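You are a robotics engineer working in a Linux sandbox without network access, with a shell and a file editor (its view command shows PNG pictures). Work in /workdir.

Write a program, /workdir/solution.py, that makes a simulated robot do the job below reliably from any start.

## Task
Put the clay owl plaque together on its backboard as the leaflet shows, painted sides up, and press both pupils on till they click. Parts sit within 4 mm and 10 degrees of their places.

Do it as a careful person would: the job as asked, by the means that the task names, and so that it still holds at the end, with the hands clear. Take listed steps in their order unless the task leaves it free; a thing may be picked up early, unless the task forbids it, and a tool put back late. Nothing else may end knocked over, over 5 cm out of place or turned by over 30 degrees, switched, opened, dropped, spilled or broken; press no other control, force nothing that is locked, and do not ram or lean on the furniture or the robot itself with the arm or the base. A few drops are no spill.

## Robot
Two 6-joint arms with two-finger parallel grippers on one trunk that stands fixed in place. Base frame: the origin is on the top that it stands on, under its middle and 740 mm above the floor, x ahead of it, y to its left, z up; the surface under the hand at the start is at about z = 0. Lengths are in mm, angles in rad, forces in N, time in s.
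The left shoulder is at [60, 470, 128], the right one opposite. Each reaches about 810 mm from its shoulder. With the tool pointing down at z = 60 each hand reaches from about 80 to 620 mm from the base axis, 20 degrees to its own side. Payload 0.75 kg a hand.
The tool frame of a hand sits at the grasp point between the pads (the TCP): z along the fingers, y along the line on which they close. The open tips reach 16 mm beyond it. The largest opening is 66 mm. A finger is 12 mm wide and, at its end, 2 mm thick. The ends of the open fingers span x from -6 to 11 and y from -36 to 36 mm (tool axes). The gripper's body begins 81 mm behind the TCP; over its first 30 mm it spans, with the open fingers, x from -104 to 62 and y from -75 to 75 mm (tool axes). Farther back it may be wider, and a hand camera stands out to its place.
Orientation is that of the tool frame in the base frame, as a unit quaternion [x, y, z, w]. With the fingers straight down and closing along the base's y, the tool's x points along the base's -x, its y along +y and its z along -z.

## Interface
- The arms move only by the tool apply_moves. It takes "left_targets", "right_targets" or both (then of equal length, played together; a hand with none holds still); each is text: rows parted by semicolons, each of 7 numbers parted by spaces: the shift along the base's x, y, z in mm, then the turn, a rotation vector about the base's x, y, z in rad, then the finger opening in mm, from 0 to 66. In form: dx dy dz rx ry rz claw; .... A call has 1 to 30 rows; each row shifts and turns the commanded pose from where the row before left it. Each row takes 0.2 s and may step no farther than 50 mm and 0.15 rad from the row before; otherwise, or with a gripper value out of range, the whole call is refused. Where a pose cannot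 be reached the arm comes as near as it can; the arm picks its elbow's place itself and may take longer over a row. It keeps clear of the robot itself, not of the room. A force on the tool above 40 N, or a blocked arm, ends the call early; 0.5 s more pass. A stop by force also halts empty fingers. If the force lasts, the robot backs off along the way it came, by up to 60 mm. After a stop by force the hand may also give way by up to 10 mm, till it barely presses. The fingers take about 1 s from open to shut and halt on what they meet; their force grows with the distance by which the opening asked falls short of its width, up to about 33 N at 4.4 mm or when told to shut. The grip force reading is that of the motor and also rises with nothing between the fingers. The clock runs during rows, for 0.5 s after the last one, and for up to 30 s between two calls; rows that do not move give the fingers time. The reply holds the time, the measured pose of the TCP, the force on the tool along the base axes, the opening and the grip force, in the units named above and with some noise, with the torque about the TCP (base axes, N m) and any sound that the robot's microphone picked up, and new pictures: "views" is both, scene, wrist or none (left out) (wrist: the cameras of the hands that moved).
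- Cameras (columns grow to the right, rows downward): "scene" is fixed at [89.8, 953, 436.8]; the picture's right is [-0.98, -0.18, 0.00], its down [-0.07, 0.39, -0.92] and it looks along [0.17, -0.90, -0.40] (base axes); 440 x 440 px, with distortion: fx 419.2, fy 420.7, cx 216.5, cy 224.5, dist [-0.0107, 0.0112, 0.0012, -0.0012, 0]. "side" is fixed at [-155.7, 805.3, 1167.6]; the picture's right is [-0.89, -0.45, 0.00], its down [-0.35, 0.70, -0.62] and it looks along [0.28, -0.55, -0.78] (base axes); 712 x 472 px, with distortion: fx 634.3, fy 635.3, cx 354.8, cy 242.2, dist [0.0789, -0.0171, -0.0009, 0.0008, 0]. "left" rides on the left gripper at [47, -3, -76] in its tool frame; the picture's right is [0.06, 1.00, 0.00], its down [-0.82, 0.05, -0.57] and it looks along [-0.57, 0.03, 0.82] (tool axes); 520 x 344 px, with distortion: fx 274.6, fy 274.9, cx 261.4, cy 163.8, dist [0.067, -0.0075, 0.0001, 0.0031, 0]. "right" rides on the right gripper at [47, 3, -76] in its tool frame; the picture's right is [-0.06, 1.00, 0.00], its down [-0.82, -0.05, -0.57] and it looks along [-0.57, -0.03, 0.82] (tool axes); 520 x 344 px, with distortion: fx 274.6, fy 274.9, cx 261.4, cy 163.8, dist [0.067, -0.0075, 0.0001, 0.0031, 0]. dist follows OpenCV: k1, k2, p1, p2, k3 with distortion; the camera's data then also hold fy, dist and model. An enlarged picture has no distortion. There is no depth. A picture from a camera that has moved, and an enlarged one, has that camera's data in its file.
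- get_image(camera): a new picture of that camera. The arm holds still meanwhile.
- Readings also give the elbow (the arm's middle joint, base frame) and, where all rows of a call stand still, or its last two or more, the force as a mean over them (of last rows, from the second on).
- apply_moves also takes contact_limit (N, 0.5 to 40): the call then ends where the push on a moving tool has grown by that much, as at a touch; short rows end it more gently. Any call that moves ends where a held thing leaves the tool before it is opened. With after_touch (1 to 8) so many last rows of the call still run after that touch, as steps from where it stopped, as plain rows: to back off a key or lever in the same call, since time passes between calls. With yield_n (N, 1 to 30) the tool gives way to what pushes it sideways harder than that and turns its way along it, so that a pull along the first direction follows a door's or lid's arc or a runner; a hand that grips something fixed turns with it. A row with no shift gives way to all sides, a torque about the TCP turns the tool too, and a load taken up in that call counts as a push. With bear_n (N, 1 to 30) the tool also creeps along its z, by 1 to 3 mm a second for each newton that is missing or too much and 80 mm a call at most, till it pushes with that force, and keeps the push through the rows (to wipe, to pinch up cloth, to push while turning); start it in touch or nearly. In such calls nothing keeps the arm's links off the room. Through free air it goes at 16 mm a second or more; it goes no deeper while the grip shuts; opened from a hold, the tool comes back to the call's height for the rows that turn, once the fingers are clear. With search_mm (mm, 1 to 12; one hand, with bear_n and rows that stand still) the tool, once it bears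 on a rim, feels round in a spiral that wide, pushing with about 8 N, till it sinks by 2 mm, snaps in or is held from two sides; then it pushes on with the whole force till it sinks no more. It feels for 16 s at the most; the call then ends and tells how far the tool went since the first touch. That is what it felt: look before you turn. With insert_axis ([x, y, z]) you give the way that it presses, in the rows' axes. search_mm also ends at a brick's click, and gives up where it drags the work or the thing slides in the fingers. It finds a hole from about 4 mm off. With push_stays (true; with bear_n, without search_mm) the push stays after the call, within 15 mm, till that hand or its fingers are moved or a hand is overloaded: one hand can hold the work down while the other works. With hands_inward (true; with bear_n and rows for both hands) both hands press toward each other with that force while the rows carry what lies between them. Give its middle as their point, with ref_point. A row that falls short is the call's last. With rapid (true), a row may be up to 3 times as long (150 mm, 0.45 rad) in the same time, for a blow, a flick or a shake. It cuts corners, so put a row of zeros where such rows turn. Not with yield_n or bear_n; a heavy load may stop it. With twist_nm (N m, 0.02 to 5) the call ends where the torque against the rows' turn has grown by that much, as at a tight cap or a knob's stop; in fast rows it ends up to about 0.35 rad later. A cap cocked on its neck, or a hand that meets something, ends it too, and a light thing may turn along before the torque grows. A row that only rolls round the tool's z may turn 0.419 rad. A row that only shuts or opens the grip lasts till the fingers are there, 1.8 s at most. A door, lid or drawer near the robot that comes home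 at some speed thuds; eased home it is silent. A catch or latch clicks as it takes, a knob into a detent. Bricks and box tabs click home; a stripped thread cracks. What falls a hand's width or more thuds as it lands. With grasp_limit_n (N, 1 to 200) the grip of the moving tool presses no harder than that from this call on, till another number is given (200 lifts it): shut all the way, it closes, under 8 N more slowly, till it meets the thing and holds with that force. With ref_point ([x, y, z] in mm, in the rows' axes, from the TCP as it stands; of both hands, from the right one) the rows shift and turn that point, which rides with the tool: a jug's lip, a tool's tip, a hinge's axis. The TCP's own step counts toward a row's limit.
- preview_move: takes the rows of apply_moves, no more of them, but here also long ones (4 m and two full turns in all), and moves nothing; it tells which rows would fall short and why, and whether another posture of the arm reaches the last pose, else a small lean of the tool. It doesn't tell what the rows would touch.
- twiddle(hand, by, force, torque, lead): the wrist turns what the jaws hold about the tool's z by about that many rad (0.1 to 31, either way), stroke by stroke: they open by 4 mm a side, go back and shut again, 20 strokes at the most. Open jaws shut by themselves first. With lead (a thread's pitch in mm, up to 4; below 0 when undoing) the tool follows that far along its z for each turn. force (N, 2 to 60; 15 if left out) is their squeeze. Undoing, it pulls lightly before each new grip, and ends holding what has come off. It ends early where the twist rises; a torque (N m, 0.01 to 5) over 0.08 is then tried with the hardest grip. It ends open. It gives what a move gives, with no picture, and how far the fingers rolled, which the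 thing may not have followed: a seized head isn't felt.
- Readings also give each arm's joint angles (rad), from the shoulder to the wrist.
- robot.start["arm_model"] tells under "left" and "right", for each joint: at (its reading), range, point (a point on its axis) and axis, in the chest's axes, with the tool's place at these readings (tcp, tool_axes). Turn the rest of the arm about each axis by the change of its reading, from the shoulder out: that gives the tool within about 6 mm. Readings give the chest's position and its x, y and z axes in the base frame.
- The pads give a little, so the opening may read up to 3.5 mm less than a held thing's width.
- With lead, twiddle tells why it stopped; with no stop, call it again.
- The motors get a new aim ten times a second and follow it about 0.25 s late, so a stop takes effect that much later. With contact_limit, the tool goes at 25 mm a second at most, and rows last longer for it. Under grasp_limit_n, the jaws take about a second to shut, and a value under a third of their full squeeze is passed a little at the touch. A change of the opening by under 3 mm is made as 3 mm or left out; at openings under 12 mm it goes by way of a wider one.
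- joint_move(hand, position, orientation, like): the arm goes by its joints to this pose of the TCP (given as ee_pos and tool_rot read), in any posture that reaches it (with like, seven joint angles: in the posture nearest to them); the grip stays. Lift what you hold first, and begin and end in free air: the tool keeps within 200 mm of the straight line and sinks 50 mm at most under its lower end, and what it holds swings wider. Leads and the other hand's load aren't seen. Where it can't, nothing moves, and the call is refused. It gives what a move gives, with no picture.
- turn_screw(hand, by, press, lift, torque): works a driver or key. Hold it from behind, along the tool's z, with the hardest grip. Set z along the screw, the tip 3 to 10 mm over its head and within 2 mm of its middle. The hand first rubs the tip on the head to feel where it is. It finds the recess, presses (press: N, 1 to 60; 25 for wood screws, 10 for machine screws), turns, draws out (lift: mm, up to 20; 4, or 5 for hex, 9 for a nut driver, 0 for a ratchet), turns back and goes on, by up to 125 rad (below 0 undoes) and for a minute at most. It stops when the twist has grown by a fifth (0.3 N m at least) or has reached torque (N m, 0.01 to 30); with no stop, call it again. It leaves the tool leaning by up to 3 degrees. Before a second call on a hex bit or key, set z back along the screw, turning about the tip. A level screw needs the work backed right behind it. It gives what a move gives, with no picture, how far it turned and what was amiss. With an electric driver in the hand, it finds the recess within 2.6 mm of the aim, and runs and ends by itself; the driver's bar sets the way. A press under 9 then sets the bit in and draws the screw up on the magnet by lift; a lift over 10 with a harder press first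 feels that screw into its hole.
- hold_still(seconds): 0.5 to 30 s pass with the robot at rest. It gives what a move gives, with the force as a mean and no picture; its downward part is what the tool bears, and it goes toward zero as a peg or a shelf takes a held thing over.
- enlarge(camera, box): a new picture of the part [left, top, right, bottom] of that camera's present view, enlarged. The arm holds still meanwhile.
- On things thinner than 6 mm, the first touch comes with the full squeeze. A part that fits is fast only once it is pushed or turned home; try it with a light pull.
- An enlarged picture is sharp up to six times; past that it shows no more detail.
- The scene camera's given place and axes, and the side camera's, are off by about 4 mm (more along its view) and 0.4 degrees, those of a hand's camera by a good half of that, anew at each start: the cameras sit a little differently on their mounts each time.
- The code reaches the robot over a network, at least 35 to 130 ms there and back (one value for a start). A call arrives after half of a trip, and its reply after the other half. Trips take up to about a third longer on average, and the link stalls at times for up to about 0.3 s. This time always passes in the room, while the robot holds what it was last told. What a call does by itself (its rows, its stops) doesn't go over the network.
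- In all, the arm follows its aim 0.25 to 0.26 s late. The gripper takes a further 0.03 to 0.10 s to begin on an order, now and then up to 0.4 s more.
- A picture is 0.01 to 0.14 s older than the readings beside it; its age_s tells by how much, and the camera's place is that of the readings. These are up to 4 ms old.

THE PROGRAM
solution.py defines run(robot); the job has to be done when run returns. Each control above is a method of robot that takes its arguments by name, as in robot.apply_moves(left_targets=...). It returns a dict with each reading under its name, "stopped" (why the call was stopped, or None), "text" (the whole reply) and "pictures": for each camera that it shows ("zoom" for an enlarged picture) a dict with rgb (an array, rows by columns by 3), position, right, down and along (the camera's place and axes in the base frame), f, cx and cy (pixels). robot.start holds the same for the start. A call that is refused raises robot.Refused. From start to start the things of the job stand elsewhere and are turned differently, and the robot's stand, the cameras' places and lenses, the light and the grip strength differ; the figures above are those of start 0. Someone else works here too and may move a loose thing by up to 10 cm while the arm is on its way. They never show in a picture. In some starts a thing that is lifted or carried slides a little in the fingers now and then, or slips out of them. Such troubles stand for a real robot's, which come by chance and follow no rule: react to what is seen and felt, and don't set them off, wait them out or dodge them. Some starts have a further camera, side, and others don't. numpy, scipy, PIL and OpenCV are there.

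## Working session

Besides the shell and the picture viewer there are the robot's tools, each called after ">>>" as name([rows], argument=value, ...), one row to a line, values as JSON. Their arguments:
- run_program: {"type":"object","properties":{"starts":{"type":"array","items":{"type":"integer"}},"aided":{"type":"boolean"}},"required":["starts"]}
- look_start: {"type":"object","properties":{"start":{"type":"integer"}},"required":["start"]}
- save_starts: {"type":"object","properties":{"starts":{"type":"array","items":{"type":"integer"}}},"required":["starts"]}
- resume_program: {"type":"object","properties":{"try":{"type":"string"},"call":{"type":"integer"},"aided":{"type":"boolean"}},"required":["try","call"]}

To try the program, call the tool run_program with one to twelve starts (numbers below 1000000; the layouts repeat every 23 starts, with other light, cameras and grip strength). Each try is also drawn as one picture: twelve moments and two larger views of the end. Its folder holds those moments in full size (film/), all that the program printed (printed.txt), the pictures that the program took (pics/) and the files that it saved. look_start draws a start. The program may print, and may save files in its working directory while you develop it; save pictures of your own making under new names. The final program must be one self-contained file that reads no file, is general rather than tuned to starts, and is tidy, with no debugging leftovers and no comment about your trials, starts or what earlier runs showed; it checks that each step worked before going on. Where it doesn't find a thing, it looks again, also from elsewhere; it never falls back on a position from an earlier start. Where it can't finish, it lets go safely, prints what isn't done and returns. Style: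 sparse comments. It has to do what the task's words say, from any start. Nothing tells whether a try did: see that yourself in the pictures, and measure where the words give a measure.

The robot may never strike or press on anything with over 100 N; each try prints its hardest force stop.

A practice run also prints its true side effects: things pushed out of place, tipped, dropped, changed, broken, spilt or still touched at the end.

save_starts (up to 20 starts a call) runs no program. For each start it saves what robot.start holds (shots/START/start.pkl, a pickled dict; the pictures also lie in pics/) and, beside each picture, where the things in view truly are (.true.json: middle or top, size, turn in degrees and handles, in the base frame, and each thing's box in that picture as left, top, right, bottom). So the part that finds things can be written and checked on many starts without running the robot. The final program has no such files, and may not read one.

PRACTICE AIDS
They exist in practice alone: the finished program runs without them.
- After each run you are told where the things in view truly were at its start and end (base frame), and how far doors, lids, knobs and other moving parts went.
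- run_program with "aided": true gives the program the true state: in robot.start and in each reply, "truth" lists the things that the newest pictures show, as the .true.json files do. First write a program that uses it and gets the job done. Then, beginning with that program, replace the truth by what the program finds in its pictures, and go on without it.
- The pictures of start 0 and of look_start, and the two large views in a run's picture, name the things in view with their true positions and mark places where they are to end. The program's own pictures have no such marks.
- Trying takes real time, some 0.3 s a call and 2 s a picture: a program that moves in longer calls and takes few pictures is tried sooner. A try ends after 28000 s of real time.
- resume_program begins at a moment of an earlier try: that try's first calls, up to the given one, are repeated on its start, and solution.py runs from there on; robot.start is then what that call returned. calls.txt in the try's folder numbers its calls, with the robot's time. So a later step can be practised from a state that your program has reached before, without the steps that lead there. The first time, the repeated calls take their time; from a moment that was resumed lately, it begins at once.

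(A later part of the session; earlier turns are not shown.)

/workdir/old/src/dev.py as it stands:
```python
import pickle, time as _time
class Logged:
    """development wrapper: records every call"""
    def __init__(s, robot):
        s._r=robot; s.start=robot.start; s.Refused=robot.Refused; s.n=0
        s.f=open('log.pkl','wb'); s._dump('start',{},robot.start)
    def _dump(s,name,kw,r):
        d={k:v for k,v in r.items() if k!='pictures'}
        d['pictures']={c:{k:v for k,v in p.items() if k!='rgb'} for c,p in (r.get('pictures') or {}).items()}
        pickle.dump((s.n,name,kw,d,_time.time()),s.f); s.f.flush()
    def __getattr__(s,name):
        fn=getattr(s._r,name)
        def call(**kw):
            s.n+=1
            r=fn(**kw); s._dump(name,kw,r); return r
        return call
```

```bash
cd /workdir && cat src/f_room.py src/g_find.py
```

```text
# ---------------------------------------------------------------- what stands where

CELL = 1.5
GRID = np.stack(np.meshgrid(np.arange(0, 800, CELL), np.arange(-700, 620, CELL), indexing="ij"), -1)
ARM_DOUBT = np.r_[np.array([0.7, 0.7, 0.7, 3, 3, 3]) * DEG, 3, 3, 3]
ON_TABLE, ON_PEGS, FREE = spread(8, 0.1, 0.1, 6), spread(0.4, 0.03, 0.05, 1), spread(4, 4, 6, 6)
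FINGERS = finger_models()


class Piece(Body):
    def __init__(self, kind, T, own=ON_TABLE):
        super().__init__(kind.model, T, own)
        self.kind, self.merit, self.tries, self.presses, self.clicks_before = kind, 0.0, 0, 0, 0

    @property
    def place(self):
        return apply(self.T, (*self.kind.centre, 5))[:2]


class Bench:
    """The arms' errors and the places of the board and the pieces, all refined by every picture."""

    def __init__(self, robot):
        self.arms = [Arm(robot, "left"), Arm(robot, "right")]
        self.doubt = np.diag(np.r_[ARM_DOUBT, ARM_DOUBT, 1, 1, 1] ** 2)
        self.board, self.loose, self.mounted = None, [], []

    @property
    def plaque(self):
        return [self.board] + self.mounted if self.board else []

    def hand(self, arm):
        half = (arm.opening + 1.5 * bool(arm.held)) / 2
        fingers = [Body(model, pose((0, side * half, 0)), carried=True, measured=False)
                   for model, side in zip(FINGERS, (1, -1))]
        return fingers + ([arm.held] if arm.held else [])

    def calibrate(self, arm, picture):
        """Finds how the camera truly sits over the open fingers."""
        tips = Body(fingertips(arm.opening), np.eye(4), spread(3, 3, 0.3, 0.3), carried=True)
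        fit(picture, Body(None, arm.tool), [tips], np.eye(1), (8, 4, 2.5, 2), 16)
        if tips.seen(0.75):
            arm.lens = picture.lens = inv(tips.T) @ arm.lens
            arm.calibrated = True
        picture.T = arm.tool @ arm.lens

    def loosen_board(self, shift, degrees):
        self.doubt[18:, 18:] += np.diag([shift, shift, degrees * DEG]) ** 2

    def eye(self, arm):
        basis, first = np.zeros((6, 21)), 9 * self.arms.index(arm)
        basis[:, first:first + 9] = np.c_[arm.jacobian(), np.eye(6, 3)]
        return Body(None, arm.tool, basis=basis)

    def with_board(self, point):
        return np.c_[np.zeros((6, 18)), np.eye(6, 2), np.r_[np.cross(UP, point - self.board.T[:3, 3]), UP]]

    def blur(self, arm, picture):
        """By how many pixels the board's expected place in a picture is in doubt."""
        eye, point = self.eye(arm), picture.T[:3, 3] + picture.T[:3, 2] * picture.T[2, 3] / -picture.T[2, 2]
        moves = eye.basis[:3] + np.cross(eye.basis[3:].T, point - eye.T[:3, 3]).T - self.with_board(point)[:3]
        return np.sqrt(np.trace(moves @ self.doubt @ moves.T)) * picture.f[0] / norm(point - picture.T[:3, 3])

    def trial(self, arm, picture, bodies, slack=0.0):
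        """Fits copies of the bodies, searching slack pixels farther than the doubt calls for."""
        copies = [copy.copy(b) for b in bodies]
        for body, original in zip(copies, bodies):
            if original in self.plaque:
                body.basis = self.with_board(body.T[:3, 3])
        picture.T = arm.tool @ arm.lens
        sweep = 2 * round(min(1.3 * self.blur(arm, picture) + slack / 2 + 2, 22))
        reaches = [r for r in (14, 8) if r < sweep / 2] + [5, 3, 2.5]
        step, doubt = fit(picture, self.eye(arm), copies, self.doubt, reaches, sweep)
        return dict(zip(bodies, copies)), step, doubt

    def accept(self, arm, picture, fitted, step, doubt):
        self.doubt = doubt
        for i, each in enumerate(self.arms):
            each.errors = each.errors + step[9 * i:9 * i + 9]
        picture.T = arm.tool @ arm.lens
        for body, result in fitted.items():
            body.edges, body.support = result.edges, result.support
            if result.seen(0.5, 15) or body is self.board:
                body.T = result.T
            elif result.basis is not None:
                body.T = nudged(body.T, result.basis @ step)

    def drift(self, arm):
        """The errors change a little with the posture."""
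        share = 0.012 + 0.06 * min(1, norm((arm.q - arm.last_look)[:5]))
        i = np.arange(9) + 9 * self.arms.index(arm)
        self.doubt[i, i] += (share * np.r_[np.array([1, 1, 1, 2, 2, 2]) * DEG, 12, 12, 12]) ** 2
        arm.last_look = arm.q

    def update(self, arm, picture, slack=0.0):
        """Refines everything from a picture; returns the things that it fails to show where they should be."""
        bodies, missing, supports = self.plaque + self.loose + self.hand(arm), [], {}
        for _ in range(2):
            fitted, step, doubt = self.trial(arm, picture, bodies, slack)
            absent = [b for b in bodies if fitted[b].edges >= 25 and fitted[b].support < 0.4]
            if self.board in absent:
                absent = list(set(absent + self.mounted))
            if not absent:
                break
            missing += absent
            supports.update({b: min(fitted[b].support, 0.4) for b in absent})
            bodies = [b for b in bodies if b not in absent]
        self.accept(arm, picture, fitted, step, doubt)
        for body in missing:
            body.support = supports[body]
        return missing


# ---------------------------------------------------------------- finding things

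SURE = 1.25


def table_tone(picture):
    """The commonest tone among the greenest parts of a picture."""
    tones = picture.tones[::4, ::4].reshape(-1, 3)
    tones = tones[tones[:, 0] > np.percentile(tones[:, 0], 90) - 0.45]
    green = -np.maximum(tones[:, 1], tones[:, 2] - 0.05)
    guess = np.median(tones[green >= np.percentile(green, 85)], 0)
    for _ in range(3):
        guess = np.median(tones[norm((tones - guess) * (0.3, 1, 1), axis=1) < 0.06], 0)
    return guess


def likeness(tones, kind):
    """How like a kind's colour these tones, taken relative to the table's, are."""
    expected = tone(kind.colour) - tone(TABLE)
    width = 0.075 + 0.14 * norm(expected[1:])
    return np.clip(1.6 - 0.55 * norm((tones - expected) / (0.22, width, width), axis=1), 0, 1)


def grown(mask, cells):
    return cv2.dilate(mask.astype(np.uint8), cv2.getStructuringElement(cv2.MORPH_ELLIPSE, (2 * cells + 1,) * 2)) > 0


@functools.cache
def stencils(kind):
    """For each yaw, weights over the kind's outline and over a border round it."""
    table = []
    for yaw in np.linspace(0, 2 * PI, 1 if kind.round else int(np.clip(kind.span * 1.3, 36, 90)), endpoint=False):
        inner = kind.stencil(yaw, CELL).T.copy()
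        border = cv2.dilate(inner, cv2.getStructuringElement(cv2.MORPH_ELLIPSE, (9, 9))) - inner
        table.append((yaw, inner / inner.sum(), border / border.sum()))
    return table


class Chart:
    """A picture laid out on the level of the tops of things that lie on floor; tones are relative to the table's."""

    def __init__(self, picture, table, hand, known, floor=0.0):
        z = floor + 10
        X = apply(inv(picture.T), np.dstack([GRID, np.full(GRID.shape[:2], z)]))
        uv = picture.pixels(X).astype(np.float32)

        def under(bodies, margin):
            mask = grown(picture.cover(bodies), margin).astype(np.uint8)
            return cv2.remap(mask, uv, None, cv2.INTER_NEAREST) > 0

        self.floor, self.camera, self.tones = floor, picture.T[:3, 3], lookup(picture.tones, uv) - table
        self.seen = picture.holds(uv, 3) & (X[..., 2] > 30) & ~under(hand, 4)
        self.seen &= norm(X, axis=-1) < 2.4 * (picture.T[2, 3] - z)
        hue = norm(self.tones[..., 1:], axis=-1)
        self.table = self.seen & (hue < 0.075) & (abs(self.tones[..., 0] + 0.1) < 0.27)
        self.odd = self.seen & ~self.table & ~under(known, 2)

    def likeness(self, kind):
        like = np.zeros(self.odd.shape, np.float32)
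        like[self.odd] = likeness(self.tones[self.odd], kind)
        return like

    def guesses(self, kind, whole=True):
        """Scores and poses at which patches of the kind's colour fit its outline."""
        like, found, half = self.likeness(kind), [], len(stencils(kind)[0][1]) // 2
        mask = cv2.morphologyEx((like > 0.5).astype(np.uint8), cv2.MORPH_OPEN, np.ones((2, 2), np.uint8))
        for y, x, h, w, cells in cv2.connectedComponentsWithStats(mask)[2][1:]:
            if not (0.55 if whole else 0.08) < cells * CELL ** 2 / kind.area < 5:
                continue
            inset, slack = np.minimum(half, (w // 2, h // 2)), half // 5 + 2 if whole else half * 2 // 3
            a, b = (x, y) + inset - half - slack, (x + w, y + h) - inset + half + slack + 1
            ids = np.ix_(*[np.clip(np.arange(a[i], b[i]), 0, like.shape[i] - 1) for i in (0, 1)])
            table, best = self.table[ids].astype(np.float32), []
            for yaw, inner, border in stencils(kind):
                score = (cv2.matchTemplate(like[ids] - table, inner, cv2.TM_CCORR)
                         + cv2.matchTemplate(table / 2 - like[ids], border, cv2.TM_CCORR))
                i, j = np.unravel_index(score.argmax(), score.shape)
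                seen = self.seen[ids][i:i + len(inner), j:j + len(inner)]
                spot = GRID[0, 0] + (a + (i, j) + half) * CELL
                spot += (self.camera[:2] - spot) * (kind.top - 10) / (self.camera[2] - self.floor - 10)
                T = flat(*spot, yaw, self.floor) @ flat(*-kind.centre)
                best.append((score.max() / 1.5, T, not whole or np.sum(border * seen) > 0.88))
            scores = np.array([score for score, _, _ in best])
            peaks = np.nonzero((scores >= np.roll(scores, 1)) & (scores >= np.roll(scores, -1)))[0]
            found += [best[i][:2] for i in peaks[np.argsort(-scores[peaks])][:4]
                      if scores[i] > scores.max() - 0.1 and best[i][2]]
        return found

    def pieces(self, picture, kinds, others, own=ON_TABLE):
        """The pieces whose edges bear out a guess."""
        eye, rivals, found = Body(None, picture.T @ inv(picture.lens)), [], []
        guesses = [(score, Piece(kind, T, own)) for kind in kinds for score, T in self.guesses(kind) if score > 0.4]
        for score, piece in guesses:
            near = [s for s, p in guesses if norm(p.place - piece.place) < 0.5 * piece.kind.span]
            if score > max(near) - 0.25:
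                hiding = [Body(b.model, b.T, carried=b.carried, measured=False) for b in others
                          if b.carried or norm(b.T[:2, 3] - piece.place) < b.model.radius + piece.kind.span + 40]
                fit(picture, eye, [piece] + hiding, np.eye(1), (4, 2.5))
                piece.merit = score / 2 + piece.support
                if piece.seen(0.72, 15):
                    rivals.append(piece)
        for piece in sorted(rivals, key=lambda p: -p.merit):
            if all(norm(p.place - piece.place) > 0.45 * max(p.kind.span, piece.kind.span) for p in found):
                found.append(piece)
        return found


def find_stray(picture, table, kind, hand, known, place):
    """A piece that has fallen near a place; it may lie tilted, and on top of the known things."""
    eye, tries = Body(None, picture.T @ inv(picture.lens)), []
    backdrop = hand + [Body(b.model, b.T, measured=False) for b in known]
    alike = [b for b in known if norm(tone(b.kind.colour) - tone(kind.colour)) < 0.2]
    middle, ground = pose((*kind.centre, 5)), Relief.of(known, place, 0, 260, 1.0)
    leans = [rot(size * rot_z(a)[:, 0]) for size, step in ((0, 24), (0.35, 6), (0.65, 3)) for a in HEADINGS[::step]]

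    def judge(piece):
        """Nothing for a piece that lies as it could and shows its colour, less than that otherwise."""
        gaps = ground.gaps(apply(piece.T, kind.sole))
        uv = picture.pixels(apply(piece.local(picture), kind.sole + kind.top * UP))
        like = likeness(lookup(picture.tones, uv) - table, kind).mean()
        return min(0, np.percentile(gaps, 12) + 2) / 4 + min(0, 6 - gaps.min()) / 8 + 3 * min(0, like - 0.5)

    def refine(piece, reaches, sweep):
        fit(picture, eye, [piece] + backdrop, np.eye(1), reaches, sweep)
        piece.merit = (piece.support - 0.45) * piece.edges ** 0.5 + 2 * judge(piece) - lean_of(piece.T)
        return piece

    for floor, left_out in itertools.product((3, 20, 38), (alike, []) if alike else ([],)):
        for score, T in Chart(picture, table, hand, left_out, floor).guesses(kind, whole=False):
            for lean in leans:
                piece = Piece(kind, T @ middle @ pose(R=lean) @ inv(middle), 2 * FREE)
                piece.merit = 5 * score + judge(piece) / 2 - norm(piece.place - place) / 60 - lean_of(piece.T)
                tries.append(piece)
    for count, reaches, sweep in ((70, (8, 4), 6), (24, (8, 4, 3), 0), (8, (5, 3, 2.5), 0), (3, (4, 2.5), 0)):
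        tries = [refine(p, reaches, sweep) for p in sorted(tries, key=lambda p: -p.merit)[:count]]
    best = max(tries, key=lambda p: p.merit, default=None)
    say("  stray?", best and (best.place.round(), int(best.T[2, 3]), round(lean_of(best.T) / DEG), int(best.edges), round(float(best.support), 2), round(float(judge(best)), 2)))
    if best and best.seen(0.65, 15) and judge(best) > -0.4:
        best.own, best.merit = FREE, SURE + 0.1
        return best


class Relief:
    """Heights over a grid."""

    def __init__(self, origin, cell, heights):
        self.origin, self.cell, self.heights = origin, cell, heights

    @classmethod
    def of(cls, bodies, centre, margin, half=160, cell=0.4):
        relief = cls(centre[:2] - half, cell, np.zeros((int(2 * half / cell),) * 2, np.float32))
        for corners in sorted((apply(b.T, c) for b in bodies for c in b.model.convex), key=lambda c: c[:, 2].max()):
            relief.fill(corners, corners[:, 2].max())
        return relief.widened(margin)

    def fill(self, corners, height):
        hull = cv2.convexHull(((corners[:, 1::-1] - self.origin[::-1]) / self.cell).round().astype(np.int32))
        cv2.fillConvexPoly(self.heights, hull, float(height))

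    def widened(self, margin):
        disc = cv2.getStructuringElement(cv2.MORPH_ELLIPSE, (2 * round(margin / self.cell) + 1,) * 2)
        return Relief(self.origin, self.cell, cv2.dilate(self.heights, disc))

    def gaps(self, points):
        """How far the points are above it."""
        i, j = np.clip(((points[:, :2] - self.origin) / self.cell + 0.5).astype(int), 0,
                       np.array(self.heights.shape) - 1).T
        return points[:, 2] - self.heights[i, j]

    def gap(self, points):
        return self.gaps(points).min()


class Room:
    """What has been seen of the table, and what rises from it: the robot's stand, the leaflet, the wall."""

    STEP = 4
    SPOTS = GRID[::STEP, ::STEP]

    def __init__(self):
        self.bare, self.taken, self.hint = np.zeros((3,) + self.SPOTS.shape[:2], bool)
        self.looked = np.zeros(self.SPOTS.shape[:2])
        self.shape()

    def note(self, chart, kinds):
        def coarse(mask):
            return cv2.blur(mask.astype(np.float32), (self.STEP, self.STEP))[::self.STEP, ::self.STEP] > 0.7

        seen = coarse(chart.seen)
        self.bare |= coarse(chart.seen & ~chart.odd)
        self.taken |= coarse(chart.odd)
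        self.hint[seen] = coarse(sum((chart.likeness(kind) > 0.5 for kind in kinds), chart.odd * 0) > 0)[seen]
        self.looked += np.minimum(cv2.distanceTransform(seen.astype(np.uint8), cv2.DIST_L2, 3) / 5, 1)
        self.shape()

    def shape(self):
        x, y = np.moveaxis(self.SPOTS, -1, 0)
        solid = (self.taken & ~self.bare).astype(np.uint8)
        leaflet = cv2.morphologyEx(solid * (x > 480), cv2.MORPH_OPEN, np.ones((3, 25), np.uint8))
        heights = np.minimum(np.maximum.accumulate(leaflet, 0).cumsum(0) * 2 * CELL * self.STEP, 290)
        self.wall = y[0, np.sum(self.bare & (x > 170), 0) >= 6].min(initial=-530) - 3
        heights[y < self.wall] = 600
        for *centre, radius, height in ((0, 0, 54, 70), (60, 470, 112, 70), (60, -470, 112, 70)):
            heights = np.maximum(heights, height * (norm(self.SPOTS - centre, axis=-1) < radius))
        self.relief = Relief(self.SPOTS[0, 0], CELL * self.STEP, heights.astype(np.float32))
        self.near, self.far = self.relief.widened(6), self.relief.widened(24)

    def wanted(self):
        """How much a look at each spot promises."""
        x, y = np.moveaxis(self.SPOTS, -1, 0)
        likely = (self.near.heights == 0) * (x > 25) * (0.1 + (x < 660) * (y > -590) * (y < 520))
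        return likely * (0.15 ** self.looked + 25 * self.hint * 0.35 ** self.looked)

    def forget(self, place, radius):
        self.looked[norm(self.SPOTS - place, axis=-1) < radius] = -0.7
```

```bash
cd /workdir && cat src/h_plan.py src/dev.py src/x3.py
```

```text
# ---------------------------------------------------------------- planning

NEVER = np.inf
TILTS = np.array([0, 10, -10, 20, -20, 30, -30]) * DEG
HEADINGS = np.arange(24) * PI / 12
STANDOFF = pose((22, 0, -55))
HOVER = 67.0
SLACK = 5.0
Plan = collections.namedtuple("Plan", "cost piece grasp opening spot")


class Grasp:
    """A way to hold a piece: the tool's pose in the piece's frame."""

    def __init__(self, arm, kind, grip, heading, tilt):
        x, y, _, self.width, *extra = grip
        turned = aimed(0, 0, 0, heading, tilt)
        pad, low = apply(turned, TIP - 4 * UP), apply(turned, blade(16))[:, 2].min()
        self.hold = pose((x - pad[0], y - pad[1], 2.0 - low)) @ turned
        self.arm, self.kind, self.tilt = arm, kind, tilt
        self.effort = 1.5 * (tilt / 0.35) ** 2 + 0.03 * norm(np.array([x, y]) - kind.centre) + sum(extra)


def grasps(arms, kind):
    return [Grasp(arm, kind, grip, heading, tilt) for arm in arms for grip in kind.grips for tilt in TILTS
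            for heading in (HEADINGS if kind.round else (grip[2] - PI / 2, grip[2] + PI / 2))]


class Planner:
    def __init__(self, bench, room):
        self.bench, self.room, self.failed = bench, room, []

    def relief(self, place, margin, without=None):
        things = [b for b in self.bench.plaque + self.bench.loose
                  if b is not without and norm(b.T[:2, 3] - place[:2]) < b.model.radius + 150]
        return Relief.of(things, place, margin)

    def posture(self, arm, tools):
        """The cost of standing at these poses: for a stretched arm, and for passing near the room's fixtures."""
        cost = 0.0
        for T in tools:
            if arm.strain(T, self.room.wall):
                return NEVER
            q = arm.needed(T)
            points = apply(T, np.vstack(hand_points(40))[::3] + 0.0)
            if self.room.near.gap(points) < -1:
                return NEVER
            cost = max(cost, 35 * max(0, 1.05 - q[2]) ** 2 + 4 * max(0, abs(q[5]) - 2.6) + 2 * max(0, abs(q[3]) - 0.7)
                       + 3 * (self.room.far.gap(points) < -1) + max(0, 14 - arm.leeway(q)))
        return cost + 7 * sum(a is arm and norm(between(T, tools[0]) / spread(7, 30, 7, 12)) < 1 for a, T in self.failed)

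    def taking(self, grasp, T, relief):
        """The cost of taking up a piece that lies at T, and the opening to come in with."""
        tool = T @ grasp.hold
        cost = self.posture(grasp.arm, (tool, tool @ STANDOFF, raised(tool, 40)))
        if cost < NEVER:
            for extra, price in ((20, 0), (14, 0.5), (9, 2), (6, 5)):
                opening = min(round(grasp.width + extra), WIDE)
                if relief is None or relief.gap(apply(tool, np.vstack(hand_points(opening)))) > -0.5:
                    return cost + price + grasp.effort, opening
        return NEVER, WIDE

    def drop(self, hold, width, T, relief):
        """How far above T a piece has to be let go for the fingers to stay clear."""
        points = np.vstack([hand_points(round(width + extra))[0] for extra in (0, SLACK)])
        return max(0.0, -relief.gap(apply(T @ hold, points)))

    def setting(self, arm, hold, width, T, relief):
        """The cost of setting a piece at T."""
        cost = self.posture(arm, (T @ hold, raised(T, max(HOVER - T[2, 3], 15)) @ hold))
        drop = self.drop(hold, width, T, relief) if cost < NEVER and relief else 0
        return cost + (drop / 5) ** 2 if drop < 13 else NEVER

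    def seating(self, arm, kind, hold, width, T, relief):
        """The least cost of setting a piece on its seat, and the pose for it; a round piece may be turned."""
        poses = [T @ flat(0, 0, yaw) for yaw in (HEADINGS if kind.round else (0,))]
        return min(((self.setting(arm, hold, width, P, relief), P) for P in poses), key=lambda c: c[0])

    def choose(self, piece, T):
        """The best grasp, its opening, and where to set the piece down for the other hand if no grasp does it all."""
        options = grasps(self.bench.arms, piece.kind)
        here, there = self.relief(piece.place, 2, piece), self.relief(T[:3, 3], 0.8, piece)
        take, opening = np.array([self.taking(g, piece.T, here) for g in options]).T
        costs = {}
        for g in options:
            key = (g.arm, g.tilt) if piece.kind.round else g
            if key not in costs:
                costs[key] = self.seating(g.arm, g.kind, g.hold, g.width, T, there)[0]
            costs[g] = costs[key]
        seat = np.array([costs[g] for g in options])
        i, spot = np.argmin(take + seat), None
        cost = take[i] + seat[i]
        if cost > 12:
            first, second = np.argsort(take)[:8], np.argsort(seat + [g.effort for g in options])[:8]
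            for S in self.clearings(piece):
                there = [(take[j] + self.setting(options[j].arm, options[j].hold, 0, S, None), j) for j in first]
                if min(there)[0] + 8 < cost:
                    total = 8 + min(there)[0] + min(self.taking(options[j], S, None)[0] + seat[j] for j in second)
                    if total < cost:
                        cost, i, spot = total, min(there)[1], S
        return Plan(cost, piece, options[i], opening[i], spot)

    def touches(self, piece, T):
        """Costs, arms and tool poses for putting the shut fingertips on the middle of a piece at T."""
        relief, options = self.relief(T[:3, 3], 1, piece), []
        for arm, heading, tilt in itertools.product(self.bench.arms, HEADINGS, TILTS):
            tool = aimed(0, 0, 0, heading, tilt)
            tip = min(apply(tool, blade(16)), key=lambda p: p[2]) if tilt else apply(tool, TIP)
            tool = pose(apply(T, (*piece.kind.centre, piece.kind.top)) - tip) @ tool
            if relief.gap(apply(tool, hand_points(0)[0])) > 0:
                options.append((self.posture(arm, (tool, tool @ STANDOFF)) + (tilt / 0.35) ** 2, arm, tool))
        return sorted(options, key=lambda o: o[0])

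    def pressing(self, pupil):
        """The arm and tool pose for putting the fingertips on a pupil's dome."""
        options = []
        for arm, heading, tilt in itertools.product(self.bench.arms, HEADINGS, TILTS[:5]):
            tool = aimed(0, 0, 0, heading, tilt)
            tool = pose(apply(pupil.T, (0, 0, 4)) - apply(tool, TIP + 8 * UP)) @ tool
            change = 1 if arm.parked else 0.2 * abs(arm.needed(tool)[5] - arm.q[5])
            options.append((self.posture(arm, (tool, tool @ STANDOFF)) + (tilt / 0.17) ** 2 + change, arm, tool))
        return min(options, key=lambda o: o[0])[1:]

    def shift(self, piece):
        """A short free way over the table to where a piece that can't be taken up as it lies could be."""
        relief, ways = self.relief(piece.place, 3, piece), []
        points = apply(piece.T, piece.model.points[::6]) * (1, 1, 0)
        options = [g for g in grasps(self.bench.arms, piece.kind) if abs(g.tilt) in TILTS[[0, 3]]]
        for length, heading in itertools.product((20, 35, 55), HEADINGS[::2]):
            way = length * rot_z(heading)[:, 0]
            if all(min(relief.gap(points + t * way), self.room.relief.gap(points + t * way)) >= 0 for t in (0.5, 1)):
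                ways.append((min(self.taking(g, pose(way) @ piece.T, relief)[0] for g in options) + length / 15, way))
        return min(ways, key=lambda w: w[0], default=(NEVER, None))

    def vantages(self, place):
        """Arms and poses that show a place from three sides."""
        options, chosen = [], []
        for arm, heading, tilt in itertools.product(self.bench.arms, HEADINGS[::2], (-0.5, -0.25, 0, 0.25)):
            T = aimed(0, 0, 0, heading, tilt)
            T = pose((*place, 25) - apply(T, (-80, 0, 90))) @ T
            if T[2, 3] > 90:
                options.append((self.posture(arm, [T]) + 2 * arm.parked + 4 * (tilt + 0.5) ** 2, arm, T))
        for cost, arm, T in sorted(options, key=lambda o: o[0]):
            if cost < NEVER and all(abs(wrap(heading_of(T) - heading_of(P))) > 1 for _, P in chosen):
                chosen.append((arm, T))
        return chosen[:3]

    def clearings(self, piece):
        """Poses for a piece on the freest parts of the table's middle."""
        relief = Relief(self.room.near.origin, self.room.near.cell, self.room.near.heights + ~self.room.bare)
        for body in self.bench.plaque + self.bench.loose:
            for corners in body.model.convex if body is not piece else ():
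                relief.fill(apply(body.T, corners), 1)
        space = cv2.distanceTransform((relief.heights == 0).astype(np.uint8), cv2.DIST_L2, 5) * relief.cell
        x, y = np.moveaxis(Room.SPOTS, -1, 0)
        appeal = np.where((space > piece.kind.span + 14) & (x > 90) & (x < 480), 2000 - abs(y) + space / 2, 0)
        for _ in range(12):
            if appeal.max() > 0:
                spot = Room.SPOTS[np.unravel_index(appeal.argmax(), appeal.shape)]
                appeal[norm(Room.SPOTS - spot, axis=-1) < 45] = 0
                yield from (flat(*spot, yaw) @ flat(*-piece.kind.centre) for yaw in HEADINGS[::2])

    def route(self, arm, goal):
        """Poses from the tool to the goal that hop over what is in the way."""
        relief = Relief(self.room.relief.origin, self.room.relief.cell, np.zeros_like(self.room.relief.heights) + 22)
        if self.bench.board:
            relief.fill(apply(self.bench.board.T, self.bench.board.model.corners), 56)
        for corners in (apply(p.T, p.model.corners) for p in self.bench.loose if p.own is FREE):
            relief.fill(corners, max(corners[:, 2].max(), 56))
        relief.heights = np.maximum(relief.widened(12).heights, self.room.near.heights)
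        points = np.vstack(hand_points(WIDE))[::3]
        if arm.held:
            points = np.vstack([points, apply(arm.held.T, arm.held.model.points[::15])])
        start, routes = arm.tool, []
        for via in ((), (300, 220), (260, 120), (360, 320), (220, 260)):
            stops = [start, goal]
            if via:
                middle = arm.leg(start, goal)
                middle = middle[len(middle) // 2]
                stops.insert(1, pose((via[0], via[1] * arm.sign, middle[2, 3]), middle[:3, :3]))
            poses = [start] + [T for A, B in zip(stops, stops[1:]) for T in arm.leg(A, B)]
            lifts = np.maximum(0, [9 - relief.gap(apply(T, points)) for T in poses])
            way = np.r_[0, np.cumsum(norm(np.diff([T[:2, 3] for T in poses], axis=0), axis=1) + 4)]
            lifts = np.max(lifts - 0.5 * np.maximum(abs(way[:, None] - way) - 25, 0), axis=1)
            poses = [raised(T, lift) for T, lift in zip(poses, lifts)]
            strain = sum(arm.strain(T, self.room.wall) for T in poses[2:-1])
            routes.append((100 * strain + max(0, lifts.max() - 70), len(routes), poses, lifts))
            if routes[-1][0] == 0:
                break
        _, _, poses, lifts = min(routes)
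        return ((arm.leg(start, poses[0], 16) if lifts[0] > 1 else []) + poses[1:]
                + (arm.leg(poses[-1], goal, 16) if lifts[-1] > 1 else []))
import pickle, time as _time, traceback, io, base64, zlib
np.set_printoptions(suppress=True,linewidth=200)
_out=[];_R=[]
def say(*w):
    if not _out: _out.append(open('say.txt','w'))
    print(_R[0].n if _R else '',*w,file=_out[0],flush=True)
class Logged:
    """development wrapper: records every call"""
    def __init__(s, robot):
        s._r=robot; s.start=robot.start; s.Refused=robot.Refused; s.n=0; _R.append(s)
        s.f=open('log.pkl','wb'); s._dump('start',{},robot.start)
    def _dump(s,name,kw,r):
        d={k:v for k,v in r.items() if k!='pictures'}
        d['pictures']={c:{k:v for k,v in p.items() if k!='rgb'} for c,p in (r.get('pictures') or {}).items()}
        pickle.dump((s.n,name,kw,d,_time.time()),s.f); s.f.flush()
    def __getattr__(s,name):
        fn=getattr(s._r,name)
        def call(**kw):
            s.n+=1
            r=fn(**kw); s._dump(name,kw,r); return r
        return call
_update=Bench.update;_looks=[]
def _upd(s,arm,picture,*a,**k):
    if not _looks: _looks.append(open('looks.pkl','wb'))
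    def state(): return [(b.kind.name,b.T,b.own,w,int(b.edges),float(b.support)) for w,l in(('board',[s.board]),('mounted',s.mounted),('loose',s.loose),('held',[arm.held])) for b in l if b]
    before=state(),s.doubt.copy(),[x.errors for x in s.arms];r=_update(s,arm,picture,*a,**k)
    pickle.dump((arm.robot.n,arm.side,arm.lens,picture.T,before,state(),a,getattr(arm,'table_tone',None)),_looks[0]);_looks[0].flush();return r
Bench.update=_upd
def _freeze(job):
    kinds={s.kind.name:s.kind for s in job.seats};kinds['backboard']=job.backboard
    ids={id(k):('kind',n) for n,k in kinds.items()}|{id(k.model):('model',n) for n,k in kinds.items()}
    ids|={id(job.arms[0].robot):('robot',0),id(job.outlooks):('list',0)}|{id(a.reply):('list',0) for a in job.arms}
    class P(pickle.Pickler):
        def persistent_id(s,o):
            if isinstance(o,type) and globals().get(o.__name__) is o: return ('class',o.__name__)
            return ids.get(id(o))
        def reducer_override(s,o):
            if globals().get(type(o).__name__) is type(o): return object.__new__,(type(o),),vars(o)
            return NotImplemented
    f=io.BytesIO();P(f).dump(job);return zlib.compress(f.getvalue())
def _thaw(data,robot):
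    kinds={s.kind.name:s.kind for st in leaflet_steps() for s in st};kinds['backboard']=backboard()
    class U(pickle.Unpickler):
        def persistent_load(s,p): return {'class':globals().get,'kind':kinds.get,'model':lambda n:kinds[n].model,'robot':lambda n:robot,'list':lambda n:[]}[p[0]](p[1])
    return U(io.BytesIO(zlib.decompress(data))).load()
_fill=Job.fill;_ck={}
def _f(s,seat):
    _ck[_R[0].n]=_freeze(s);pickle.dump(_ck,open('ck.pkl','wb'));say('== seat',s.seats.index(seat),seat.kind.name,'t',s.active.reply and s.active.reply['time'])
    return _fill(s,seat)
Job.fill=_f
CK=None
def resumed(job):
    for seat in job.seats:
        if not job.done(seat): job.fill(seat)
    job.park(job.arms)
_run=run
def run(robot):
    robot=Logged(robot)
    try:
        if CK:
            job=_thaw(base64.b85decode(CK),robot)
            for a in job.arms:
                p=Picture(CAM|{'rgb':np.zeros((344,520,3))});p.lens=a.lens;o,a.opening=a.opening,66;job.map_outlooks(a,p);a.opening=o
            resumed(job)
        else: _run(robot)
    except Exception as e: say(traceback.format_exc());print('CRASH',repr(e))
CAM=dict(f=274.6,fy=274.9,cx=261.4,cy=163.8,dist=[0.067,-0.0075,0.0001,0.0031,0],position=[0,0,0],right=[1,0,0],down=[0,1,0],along=[0,0,1])
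# forced drops over the board
_insert=Job.insert;_dropped=set();_rng=[]
def _ins(s,arm,seat,place):
    if not _rng: _rng.append(np.random.default_rng(int(abs(s.bench.board.T[0,3]*100))))
    r=_rng[0];i=s.seats.index(seat)
    if i not in _dropped:
        _dropped.add(i)
        if r.random()<0.6:
            T=place();a=r.uniform(0,2*PI);way=rot_z(a)[:,0]
            tool=pose(way*r.uniform(25,70))@raised(T,HOVER-T[2,3])@inv(arm.held.T)
            if s.planner.posture(arm,[tool])<NEVER:
                s.go(arm,tool);s.check_hold(arm);arm.grip(WIDE);s.lift(arm,20);arm.grip(0);arm.grip(0);raise Halted('forced drop')
    return _insert(s,arm,seat,place)
Job.insert=_ins
_fill2=Job.insist
Job.insist=lambda s,what,step,done,tries:_fill2(s,what,step,done,min(tries,10))
```

```bash
cd /workdir && sed -n 1,300p src/i_job.py
```

```text
# ---------------------------------------------------------------- the job

class Setback(Exception):
    """A step didn't work and is to be tried afresh."""


def say(*words):
    pass


class Job:
    def __init__(self, robot):
        self.bench, self.room = Bench(robot), Room()
        self.planner, self.arms = Planner(self.bench, self.room), self.bench.arms
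        self.seats = [seat for step in leaflet_steps() for seat in step]
        self.backboard, self.active, self.attempt, self.outlooks = backboard(), self.arms[0], None, []
        self.surveyed, self.board_lost, self.fallen = False, False, None
        for arm in self.arms:
            picture = Picture(robot.start["pictures"][arm.side])
            picture.lens = arm.lens
            self.bench.calibrate(arm, picture)

    # moving

    def travel(self, arm, goal):
        self.active, arm.parked = arm, False
        arm.sync()
        arm.glide(self.planner.route(arm, goal))

    def park(self, arms):
        for arm in arms:
            if not arm.parked:
                self.travel(arm, aimed(290, 430 * arm.sign, 210, 0, -0.35))
                arm.parked = True

    def go(self, arm, goal):
        self.park(other for other in self.arms if other is not arm)
        self.travel(arm, goal)

    def approach(self, arm, target, points, tolerance):
        """Comes down to the target's level with some points of the tool over their places; returns their miss."""
        for _ in range(18):
            height = arm.tool[2, 3] - target[2, 3]
            miss = norm((apply(arm.tool, points) - apply(target, points))[:, :2], axis=1).max()
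            if height < -1 or height < 1.5 and miss < tolerance:
                break
            step = 0 if miss > tolerance and height < 4.5 else np.clip(0.55 * height, 2.5, 12)
            arm.steer(raised(target, height - step))
        say("  approach", _, round(miss, 1), round(height, 1))
        return miss

    def sink(self, arm, target, limit):
        """Lowers the tool to the target; False if something bears it up before, with limit newtons."""
        level = arm.tool[2, 3]
        while arm.tool[2, 3] > target[2, 3] + 0.6:
            behind = arm.tool[2, 3] - level
            if behind > 6 + limit or behind > 2 and arm.push - arm.free_push > limit:
                return False
            miss = between(arm.tool, target)[:3]
            step = np.r_[0.6 * (miss[:2] - np.clip(miss[:2], -0.3, 0.3)), np.clip(miss[2], -4, -1.5), 0, 0, 0]
            height = arm.tool[2, 3]
            arm.nudge(step)
            level = level + step[2] if arm.tool[2, 3] > height + 0.6 * step[2] else arm.tool[2, 3]
        return True

    def lift(self, arm, height):
        arm.glide(arm.leg(arm.tool, raised(arm.tool, height), 12))

    # looking

    def due(self):
        return collections.Counter(seat.kind for seat in self.seats if not seat.piece)

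    def discard(self, piece):
        if piece in self.bench.loose:
            say("  lost sight of", piece.kind.name, piece.edges)
            self.bench.loose.remove(piece)
            self.room.forget(piece.place, 140)

    def look(self, arm, slack=0.0):
        picture = arm.picture()
        self.bench.drift(arm)
        missing = self.bench.update(arm, picture, slack)
        for piece in missing:
            self.discard(piece)
        say("  look", arm.side[0], [(b.kind.name[:9], int(b.edges), round(float(b.support), 2)) for b in
            self.bench.plaque + [arm.held] if b and (b.edges > 15 and b.support < 0.8 or b in missing)])
        return picture

    def scan(self, arm, picture):
        """Notes the room and any pieces in a picture that aren't known for sure."""
        bench, due, hand = self.bench, self.due(), self.bench.hand(arm)
        known = bench.plaque + [p for p in bench.loose if p.merit > SURE and (p.edges < 25 or p.support > 0.8)]
        chart = Chart(picture, arm.table_tone, hand, known)
        fresh = []
        for piece in chart.pieces(picture, due, known + hand):
            rivals = [p for p in bench.loose if norm(p.place - piece.place) < 0.5 * max(p.kind.span, piece.kind.span)]
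            if all(p.merit < piece.merit or p.support < piece.support - 0.08 for p in rivals):
                say("  found", piece.kind.name, piece.place.round(), round(piece.support, 2), round(piece.merit, 2))
                kept = next((p for p in rivals if p.kind is piece.kind), piece)
                vars(kept).update(vars(piece), tries=kept.tries)
                bench.loose = [p for p in bench.loose if p not in rivals] + [kept]
                fresh += [kept] if kept.merit > SURE else []
        for kind in due:
            ranked = sorted((p for p in bench.loose if p.kind is kind), key=lambda p: -p.merit - (p in fresh))
            for piece in ranked[due[kind]:]:
                bench.loose.remove(piece)
                self.room.forget(piece.place, 40)
        self.room.note(Chart(picture, arm.table_tone, hand, bench.plaque + bench.loose), due)

    def find_board(self, arm, picture):
        """Looks for the board anywhere in a picture and takes the mounted pieces along to it."""
        bench, best = self.bench, None
        first, doubt, board = bench.board is None, bench.doubt, bench.board or Piece(self.backboard, np.eye(4), None)
        bench.board, places = board, {b: b.T for b in [board] + bench.mounted}
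        for _, T in Chart(picture, arm.table_tone, bench.hand(arm), []).guesses(self.backboard, whole=False):
            for body in places:
                body.T = T @ inv(places[board]) @ places[body]
            bench.doubt = doubt.copy()
            bench.loosen_board(12, 6)
            result = bench.trial(arm, picture, bench.plaque + bench.hand(arm))
            proof = sum(result[0][b].edges * (result[0][b].support - 0.6) for b in places)
            if result[0][board].seen(0.75, 100) and (not best or proof > best[0]):
                best = proof, {b: b.T for b in places}, result
        bench.doubt = doubt
        for body in places:
            body.T = (best[1] if best else places)[body]
        if best:
            bench.accept(arm, picture, *best[2])
        elif first:
            bench.board = None
        return bool(best)

    def meet_board(self, arm, views=3):
        """Looks at the board from several sides, which also shows how far the arm's readings are off."""
        bench, good = self.bench, 0
        for x, y, z, heading in ((260, 20, 205, 0), (370, 150, 190, -1.5), (300, 0, 170, 0.7), (320, 60, 230, 0),
                                 (220, 80, 230, -0.5), (400, 60, 200, -2.4), (230, -30, 200, 0.3)):
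            arm.claw = WIDE
            self.go(arm, aimed(x, y * arm.sign, z, heading * arm.sign, -0.35))
            picture = arm.picture()
            bench.drift(arm)
            if not arm.calibrated:
                bench.calibrate(arm, picture)
            if not good:
                arm.table_tone = table_tone(picture)
            result = bench.board and bench.trial(arm, picture, bench.plaque + bench.hand(arm), 10)
            if result and result[0][bench.board].seen(0.8, 100):
                bench.accept(arm, picture, *result)
            elif good or not self.find_board(arm, picture):
                say("  no board")
                continue
            good += 1
            say("  board", bench.board.T[:2, 3].round(), round(bench.board.support, 2),
                (arm.errors * np.r_[[1 / DEG] * 6, 1, 1, 1]).round(1))
            if good == views:
                self.scan(arm, picture)
                return
        if not good:
            raise Setback("the backboard is not to be seen")

    def map_outlooks(self, arm, picture):
        """Poses from which to search the table, and how well each shows each spot."""
        free = 1 - grown(picture.cover(self.bench.hand(arm)), 4).astype(np.uint8)
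        free[[0, -1]] = free[:, [0, -1]] = 0
        quality = np.minimum(cv2.distanceTransform(free, cv2.DIST_L2, 3) / 45, 1)
        spots = np.dstack([Room.SPOTS[::2, ::2], np.full(Room.SPOTS[::2, ::2].shape[:2], 10)])
        for x, y, z, heading in itertools.product((190, 260, 330, 400), range(-30, 400, 80), (190, 250), HEADINGS[::3]):
            T = aimed(x, y * arm.sign, z, heading, -0.3)
            if arm.strain(T, -np.inf) == 0 and norm(T[:2, 3] - arm.shoulder[:2]) > 220:
                X = apply(inv(T @ arm.lens), spots)
                shown = lookup(quality, picture.pixels(X)) * (X[..., 2] > 30) * (norm(X, axis=-1) < 1.8 * z + 100)
                self.outlooks.append((arm, T, shown.astype(np.float16)))

    def view(self, arm, T):
        arm.claw, self.attempt = WIDE, (arm, T)
        self.go(arm, T)
        self.attempt = None
        picture = self.look(arm, 16)
        self.scan(arm, picture)
        return picture

    def lacking(self, kinds):
        return self.due() & kinds - collections.Counter(p.kind for p in self.bench.loose)

    def search(self, kinds, views):
        """Looks round till enough pieces of these kinds are known."""
        for _ in range(views):
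            if not self.lacking(kinds):
                return
            wanted = self.room.wanted()[::2, ::2]
            ranked = sorted(self.outlooks, key=lambda o: -np.sum(wanted * o[2]) * (1 + (o[0] is self.active)))
            arm, T, shown = next((o for o in ranked if self.planner.posture(o[0], o[1:2]) < 3), ranked[0])
            self.view(arm, T)
            self.room.looked += 0.15 * cv2.resize(shown.astype(np.float32), self.room.looked.shape[::-1])

    def hunt(self, kind, place):
        """Looks for a piece that has fallen near a place."""
        bench, wanted = self.bench, collections.Counter({kind: self.due()[kind]})
        for arm, T in self.planner.vantages(place):
            if self.lacking(wanted):
                say("  hunt", kind.name, place.round())
                picture = self.view(arm, T)
                self.planner.failed.append((arm, T))
            if self.lacking(wanted):
                stray = find_stray(picture, arm.table_tone, kind, bench.hand(arm), bench.plaque + bench.loose, place)
                bench.loose += [stray] if stray else []

    # handling

    def seat_pose(self, seat):
        if seat.host:
            return seat.host.piece.T @ inv(seat.host.T) @ seat.T
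        return self.bench.board.T @ seat.T

    def take(self, piece, grasp, opening):
        arm, planned = grasp.arm, piece.T

        def place():
            unturned = rot(np.cross(planned[:3, 2], piece.T[:3, 2])) @ planned[:3, :3]
            return pose(piece.T[:3, 3], unturned) if piece.kind.round else piece.T

        arm.claw, self.attempt = opening if piece.merit > SURE else WIDE, (arm, planned @ grasp.hold)
        stray = piece.own is FREE
        self.go(arm, raised(planned @ grasp.hold @ STANDOFF, 10 * stray))
        self.attempt = None
        self.scan(arm, self.look(arm, 36))
        if piece not in self.bench.loose or not piece.seen(0.65, 20):
            self.discard(piece)
            raise Setback("it isn't where it was")
        cost, opening = self.planner.taking(grasp, place(), self.planner.relief(piece.place, 1.5, piece))
        if cost == NEVER or norm(between(planned, place()) / spread(14, 14, 10, 10)) > 1:
            raise Setback("it lies otherwise than planned for")
        arm.claw, self.attempt = opening, (arm, place() @ grasp.hold)
        arm.glide(arm.leg(arm.tool, raised(place() @ grasp.hold, 24 + 12 * stray), 16))
        self.look(arm, 4)
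        if piece not in self.bench.loose:
            raise Setback("it has moved")
        target = place() @ grasp.hold
        room = (opening - grasp.width) / 2
        if self.approach(arm, pose(12 * piece.T[:3, 2]) @ target, TIP[None], min(1.5, room - 2)) > min(3.5, room - 1):
            raise Setback("the hand won't settle over it")
        if not self.sink(arm, target, 5) and arm.tool[2, 3] > target[2, 3] + 3:
            raise Setback("the fingers have landed on something")
        miss = between(arm.tool, target)
        arm.grip(0)
        say("  gripped", arm.opening, "of", grasp.width, "miss", miss[:3].round(1))
        if not -4.5 < arm.opening - grasp.width < 2.5:
            raise Setback("the fingers didn't close on it as they should")
        self.bench.loose.remove(piece)
        arm.held, piece.carried, piece.width, self.fallen = piece, True, grasp.width, None
        piece.T = inv(arm.tool) @ place()
        piece.T[1, 3] = inv(grasp.hold)[1, 3]
        self.lift(arm, 22)
        self.check_hold(arm)

    def check_hold(self, arm):
        """Finds how the piece sits in the fingers now, and returns the picture."""
        piece, before = arm.held, arm.held.T
        piece.own = spread(2, 2, 3, 3)
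        picture = self.look(arm, 10)
        if arm.opening < piece.width - 8:
            raise Setback("it has slipped out")
        if not piece.seen(0.8, 12):
            pad, tries = pose(TIP - 4 * UP), []
            backdrop = self.bench.hand(arm)[:2] + [Body(b.model, b.T, measured=False) for b in self.bench.plaque]
            for pitch, x, z in itertools.product(np.arange(-45, 46, 15) * DEG, (-8, 0, 8), (-3, 4)):
                tries.append(Body(piece.model, pad @ pose((x, 0, z), rot_y(pitch)) @ inv(pad) @ before,
                                  spread(4, 4, 8, 4), carried=True))
                fit(picture, Body(None, arm.tool), backdrop + tries[-1:], np.eye(1), (8, 4, 2.5), 12)
            best = max(tries, key=lambda b: (b.support - 0.6) * b.edges ** 0.5)
            if best.seen(max(0.75, piece.support + 0.15), 12):
                piece.T, piece.support, piece.edges = best.T, best.support, best.edges
        say("  hold", (between(before, piece.T) * [1, 1, 1, 57, 57, 57]).round(1), piece.edges, round(piece.support, 2))
        return picture

    def check_board(self, arm):
        """Looks at the plaque, and at the piece held over it."""
        picture, plaque = self.check_hold(arm) if arm.held else self.look(arm, 10), self.bench.plaque
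        if sum(b.edges * (b.support - 0.5) for b in plaque) < 8 and not self.find_board(arm, picture):
            self.board_lost = True
            raise Setback("the backboard isn't where it was")
        if arm.held and not arm.held.seen(0.6, 12):
            raise Setback("it sits askew in the fingers")

    def let_go(self, arm, T, own):
        """Opens the fingers; the piece is expected to come to rest at T."""
        piece, arm.held = arm.held, None
        piece.carried, piece.T, piece.own = False, T, own
        self.bench.loose.append(piece)
        arm.grip(piece.width + SLACK)

    def set_down(self, arm, T):
        self.go(arm, raised(T, 30) @ inv(arm.held.T))
        self.check_hold(arm)
        if self.planner.posture(arm, [T @ inv(arm.held.T)]) == NEVER:
            raise Setback("it has turned in the fingers")
        self.approach(arm, raised(T, 5) @ inv(arm.held.T), TIP[None], 3)
```

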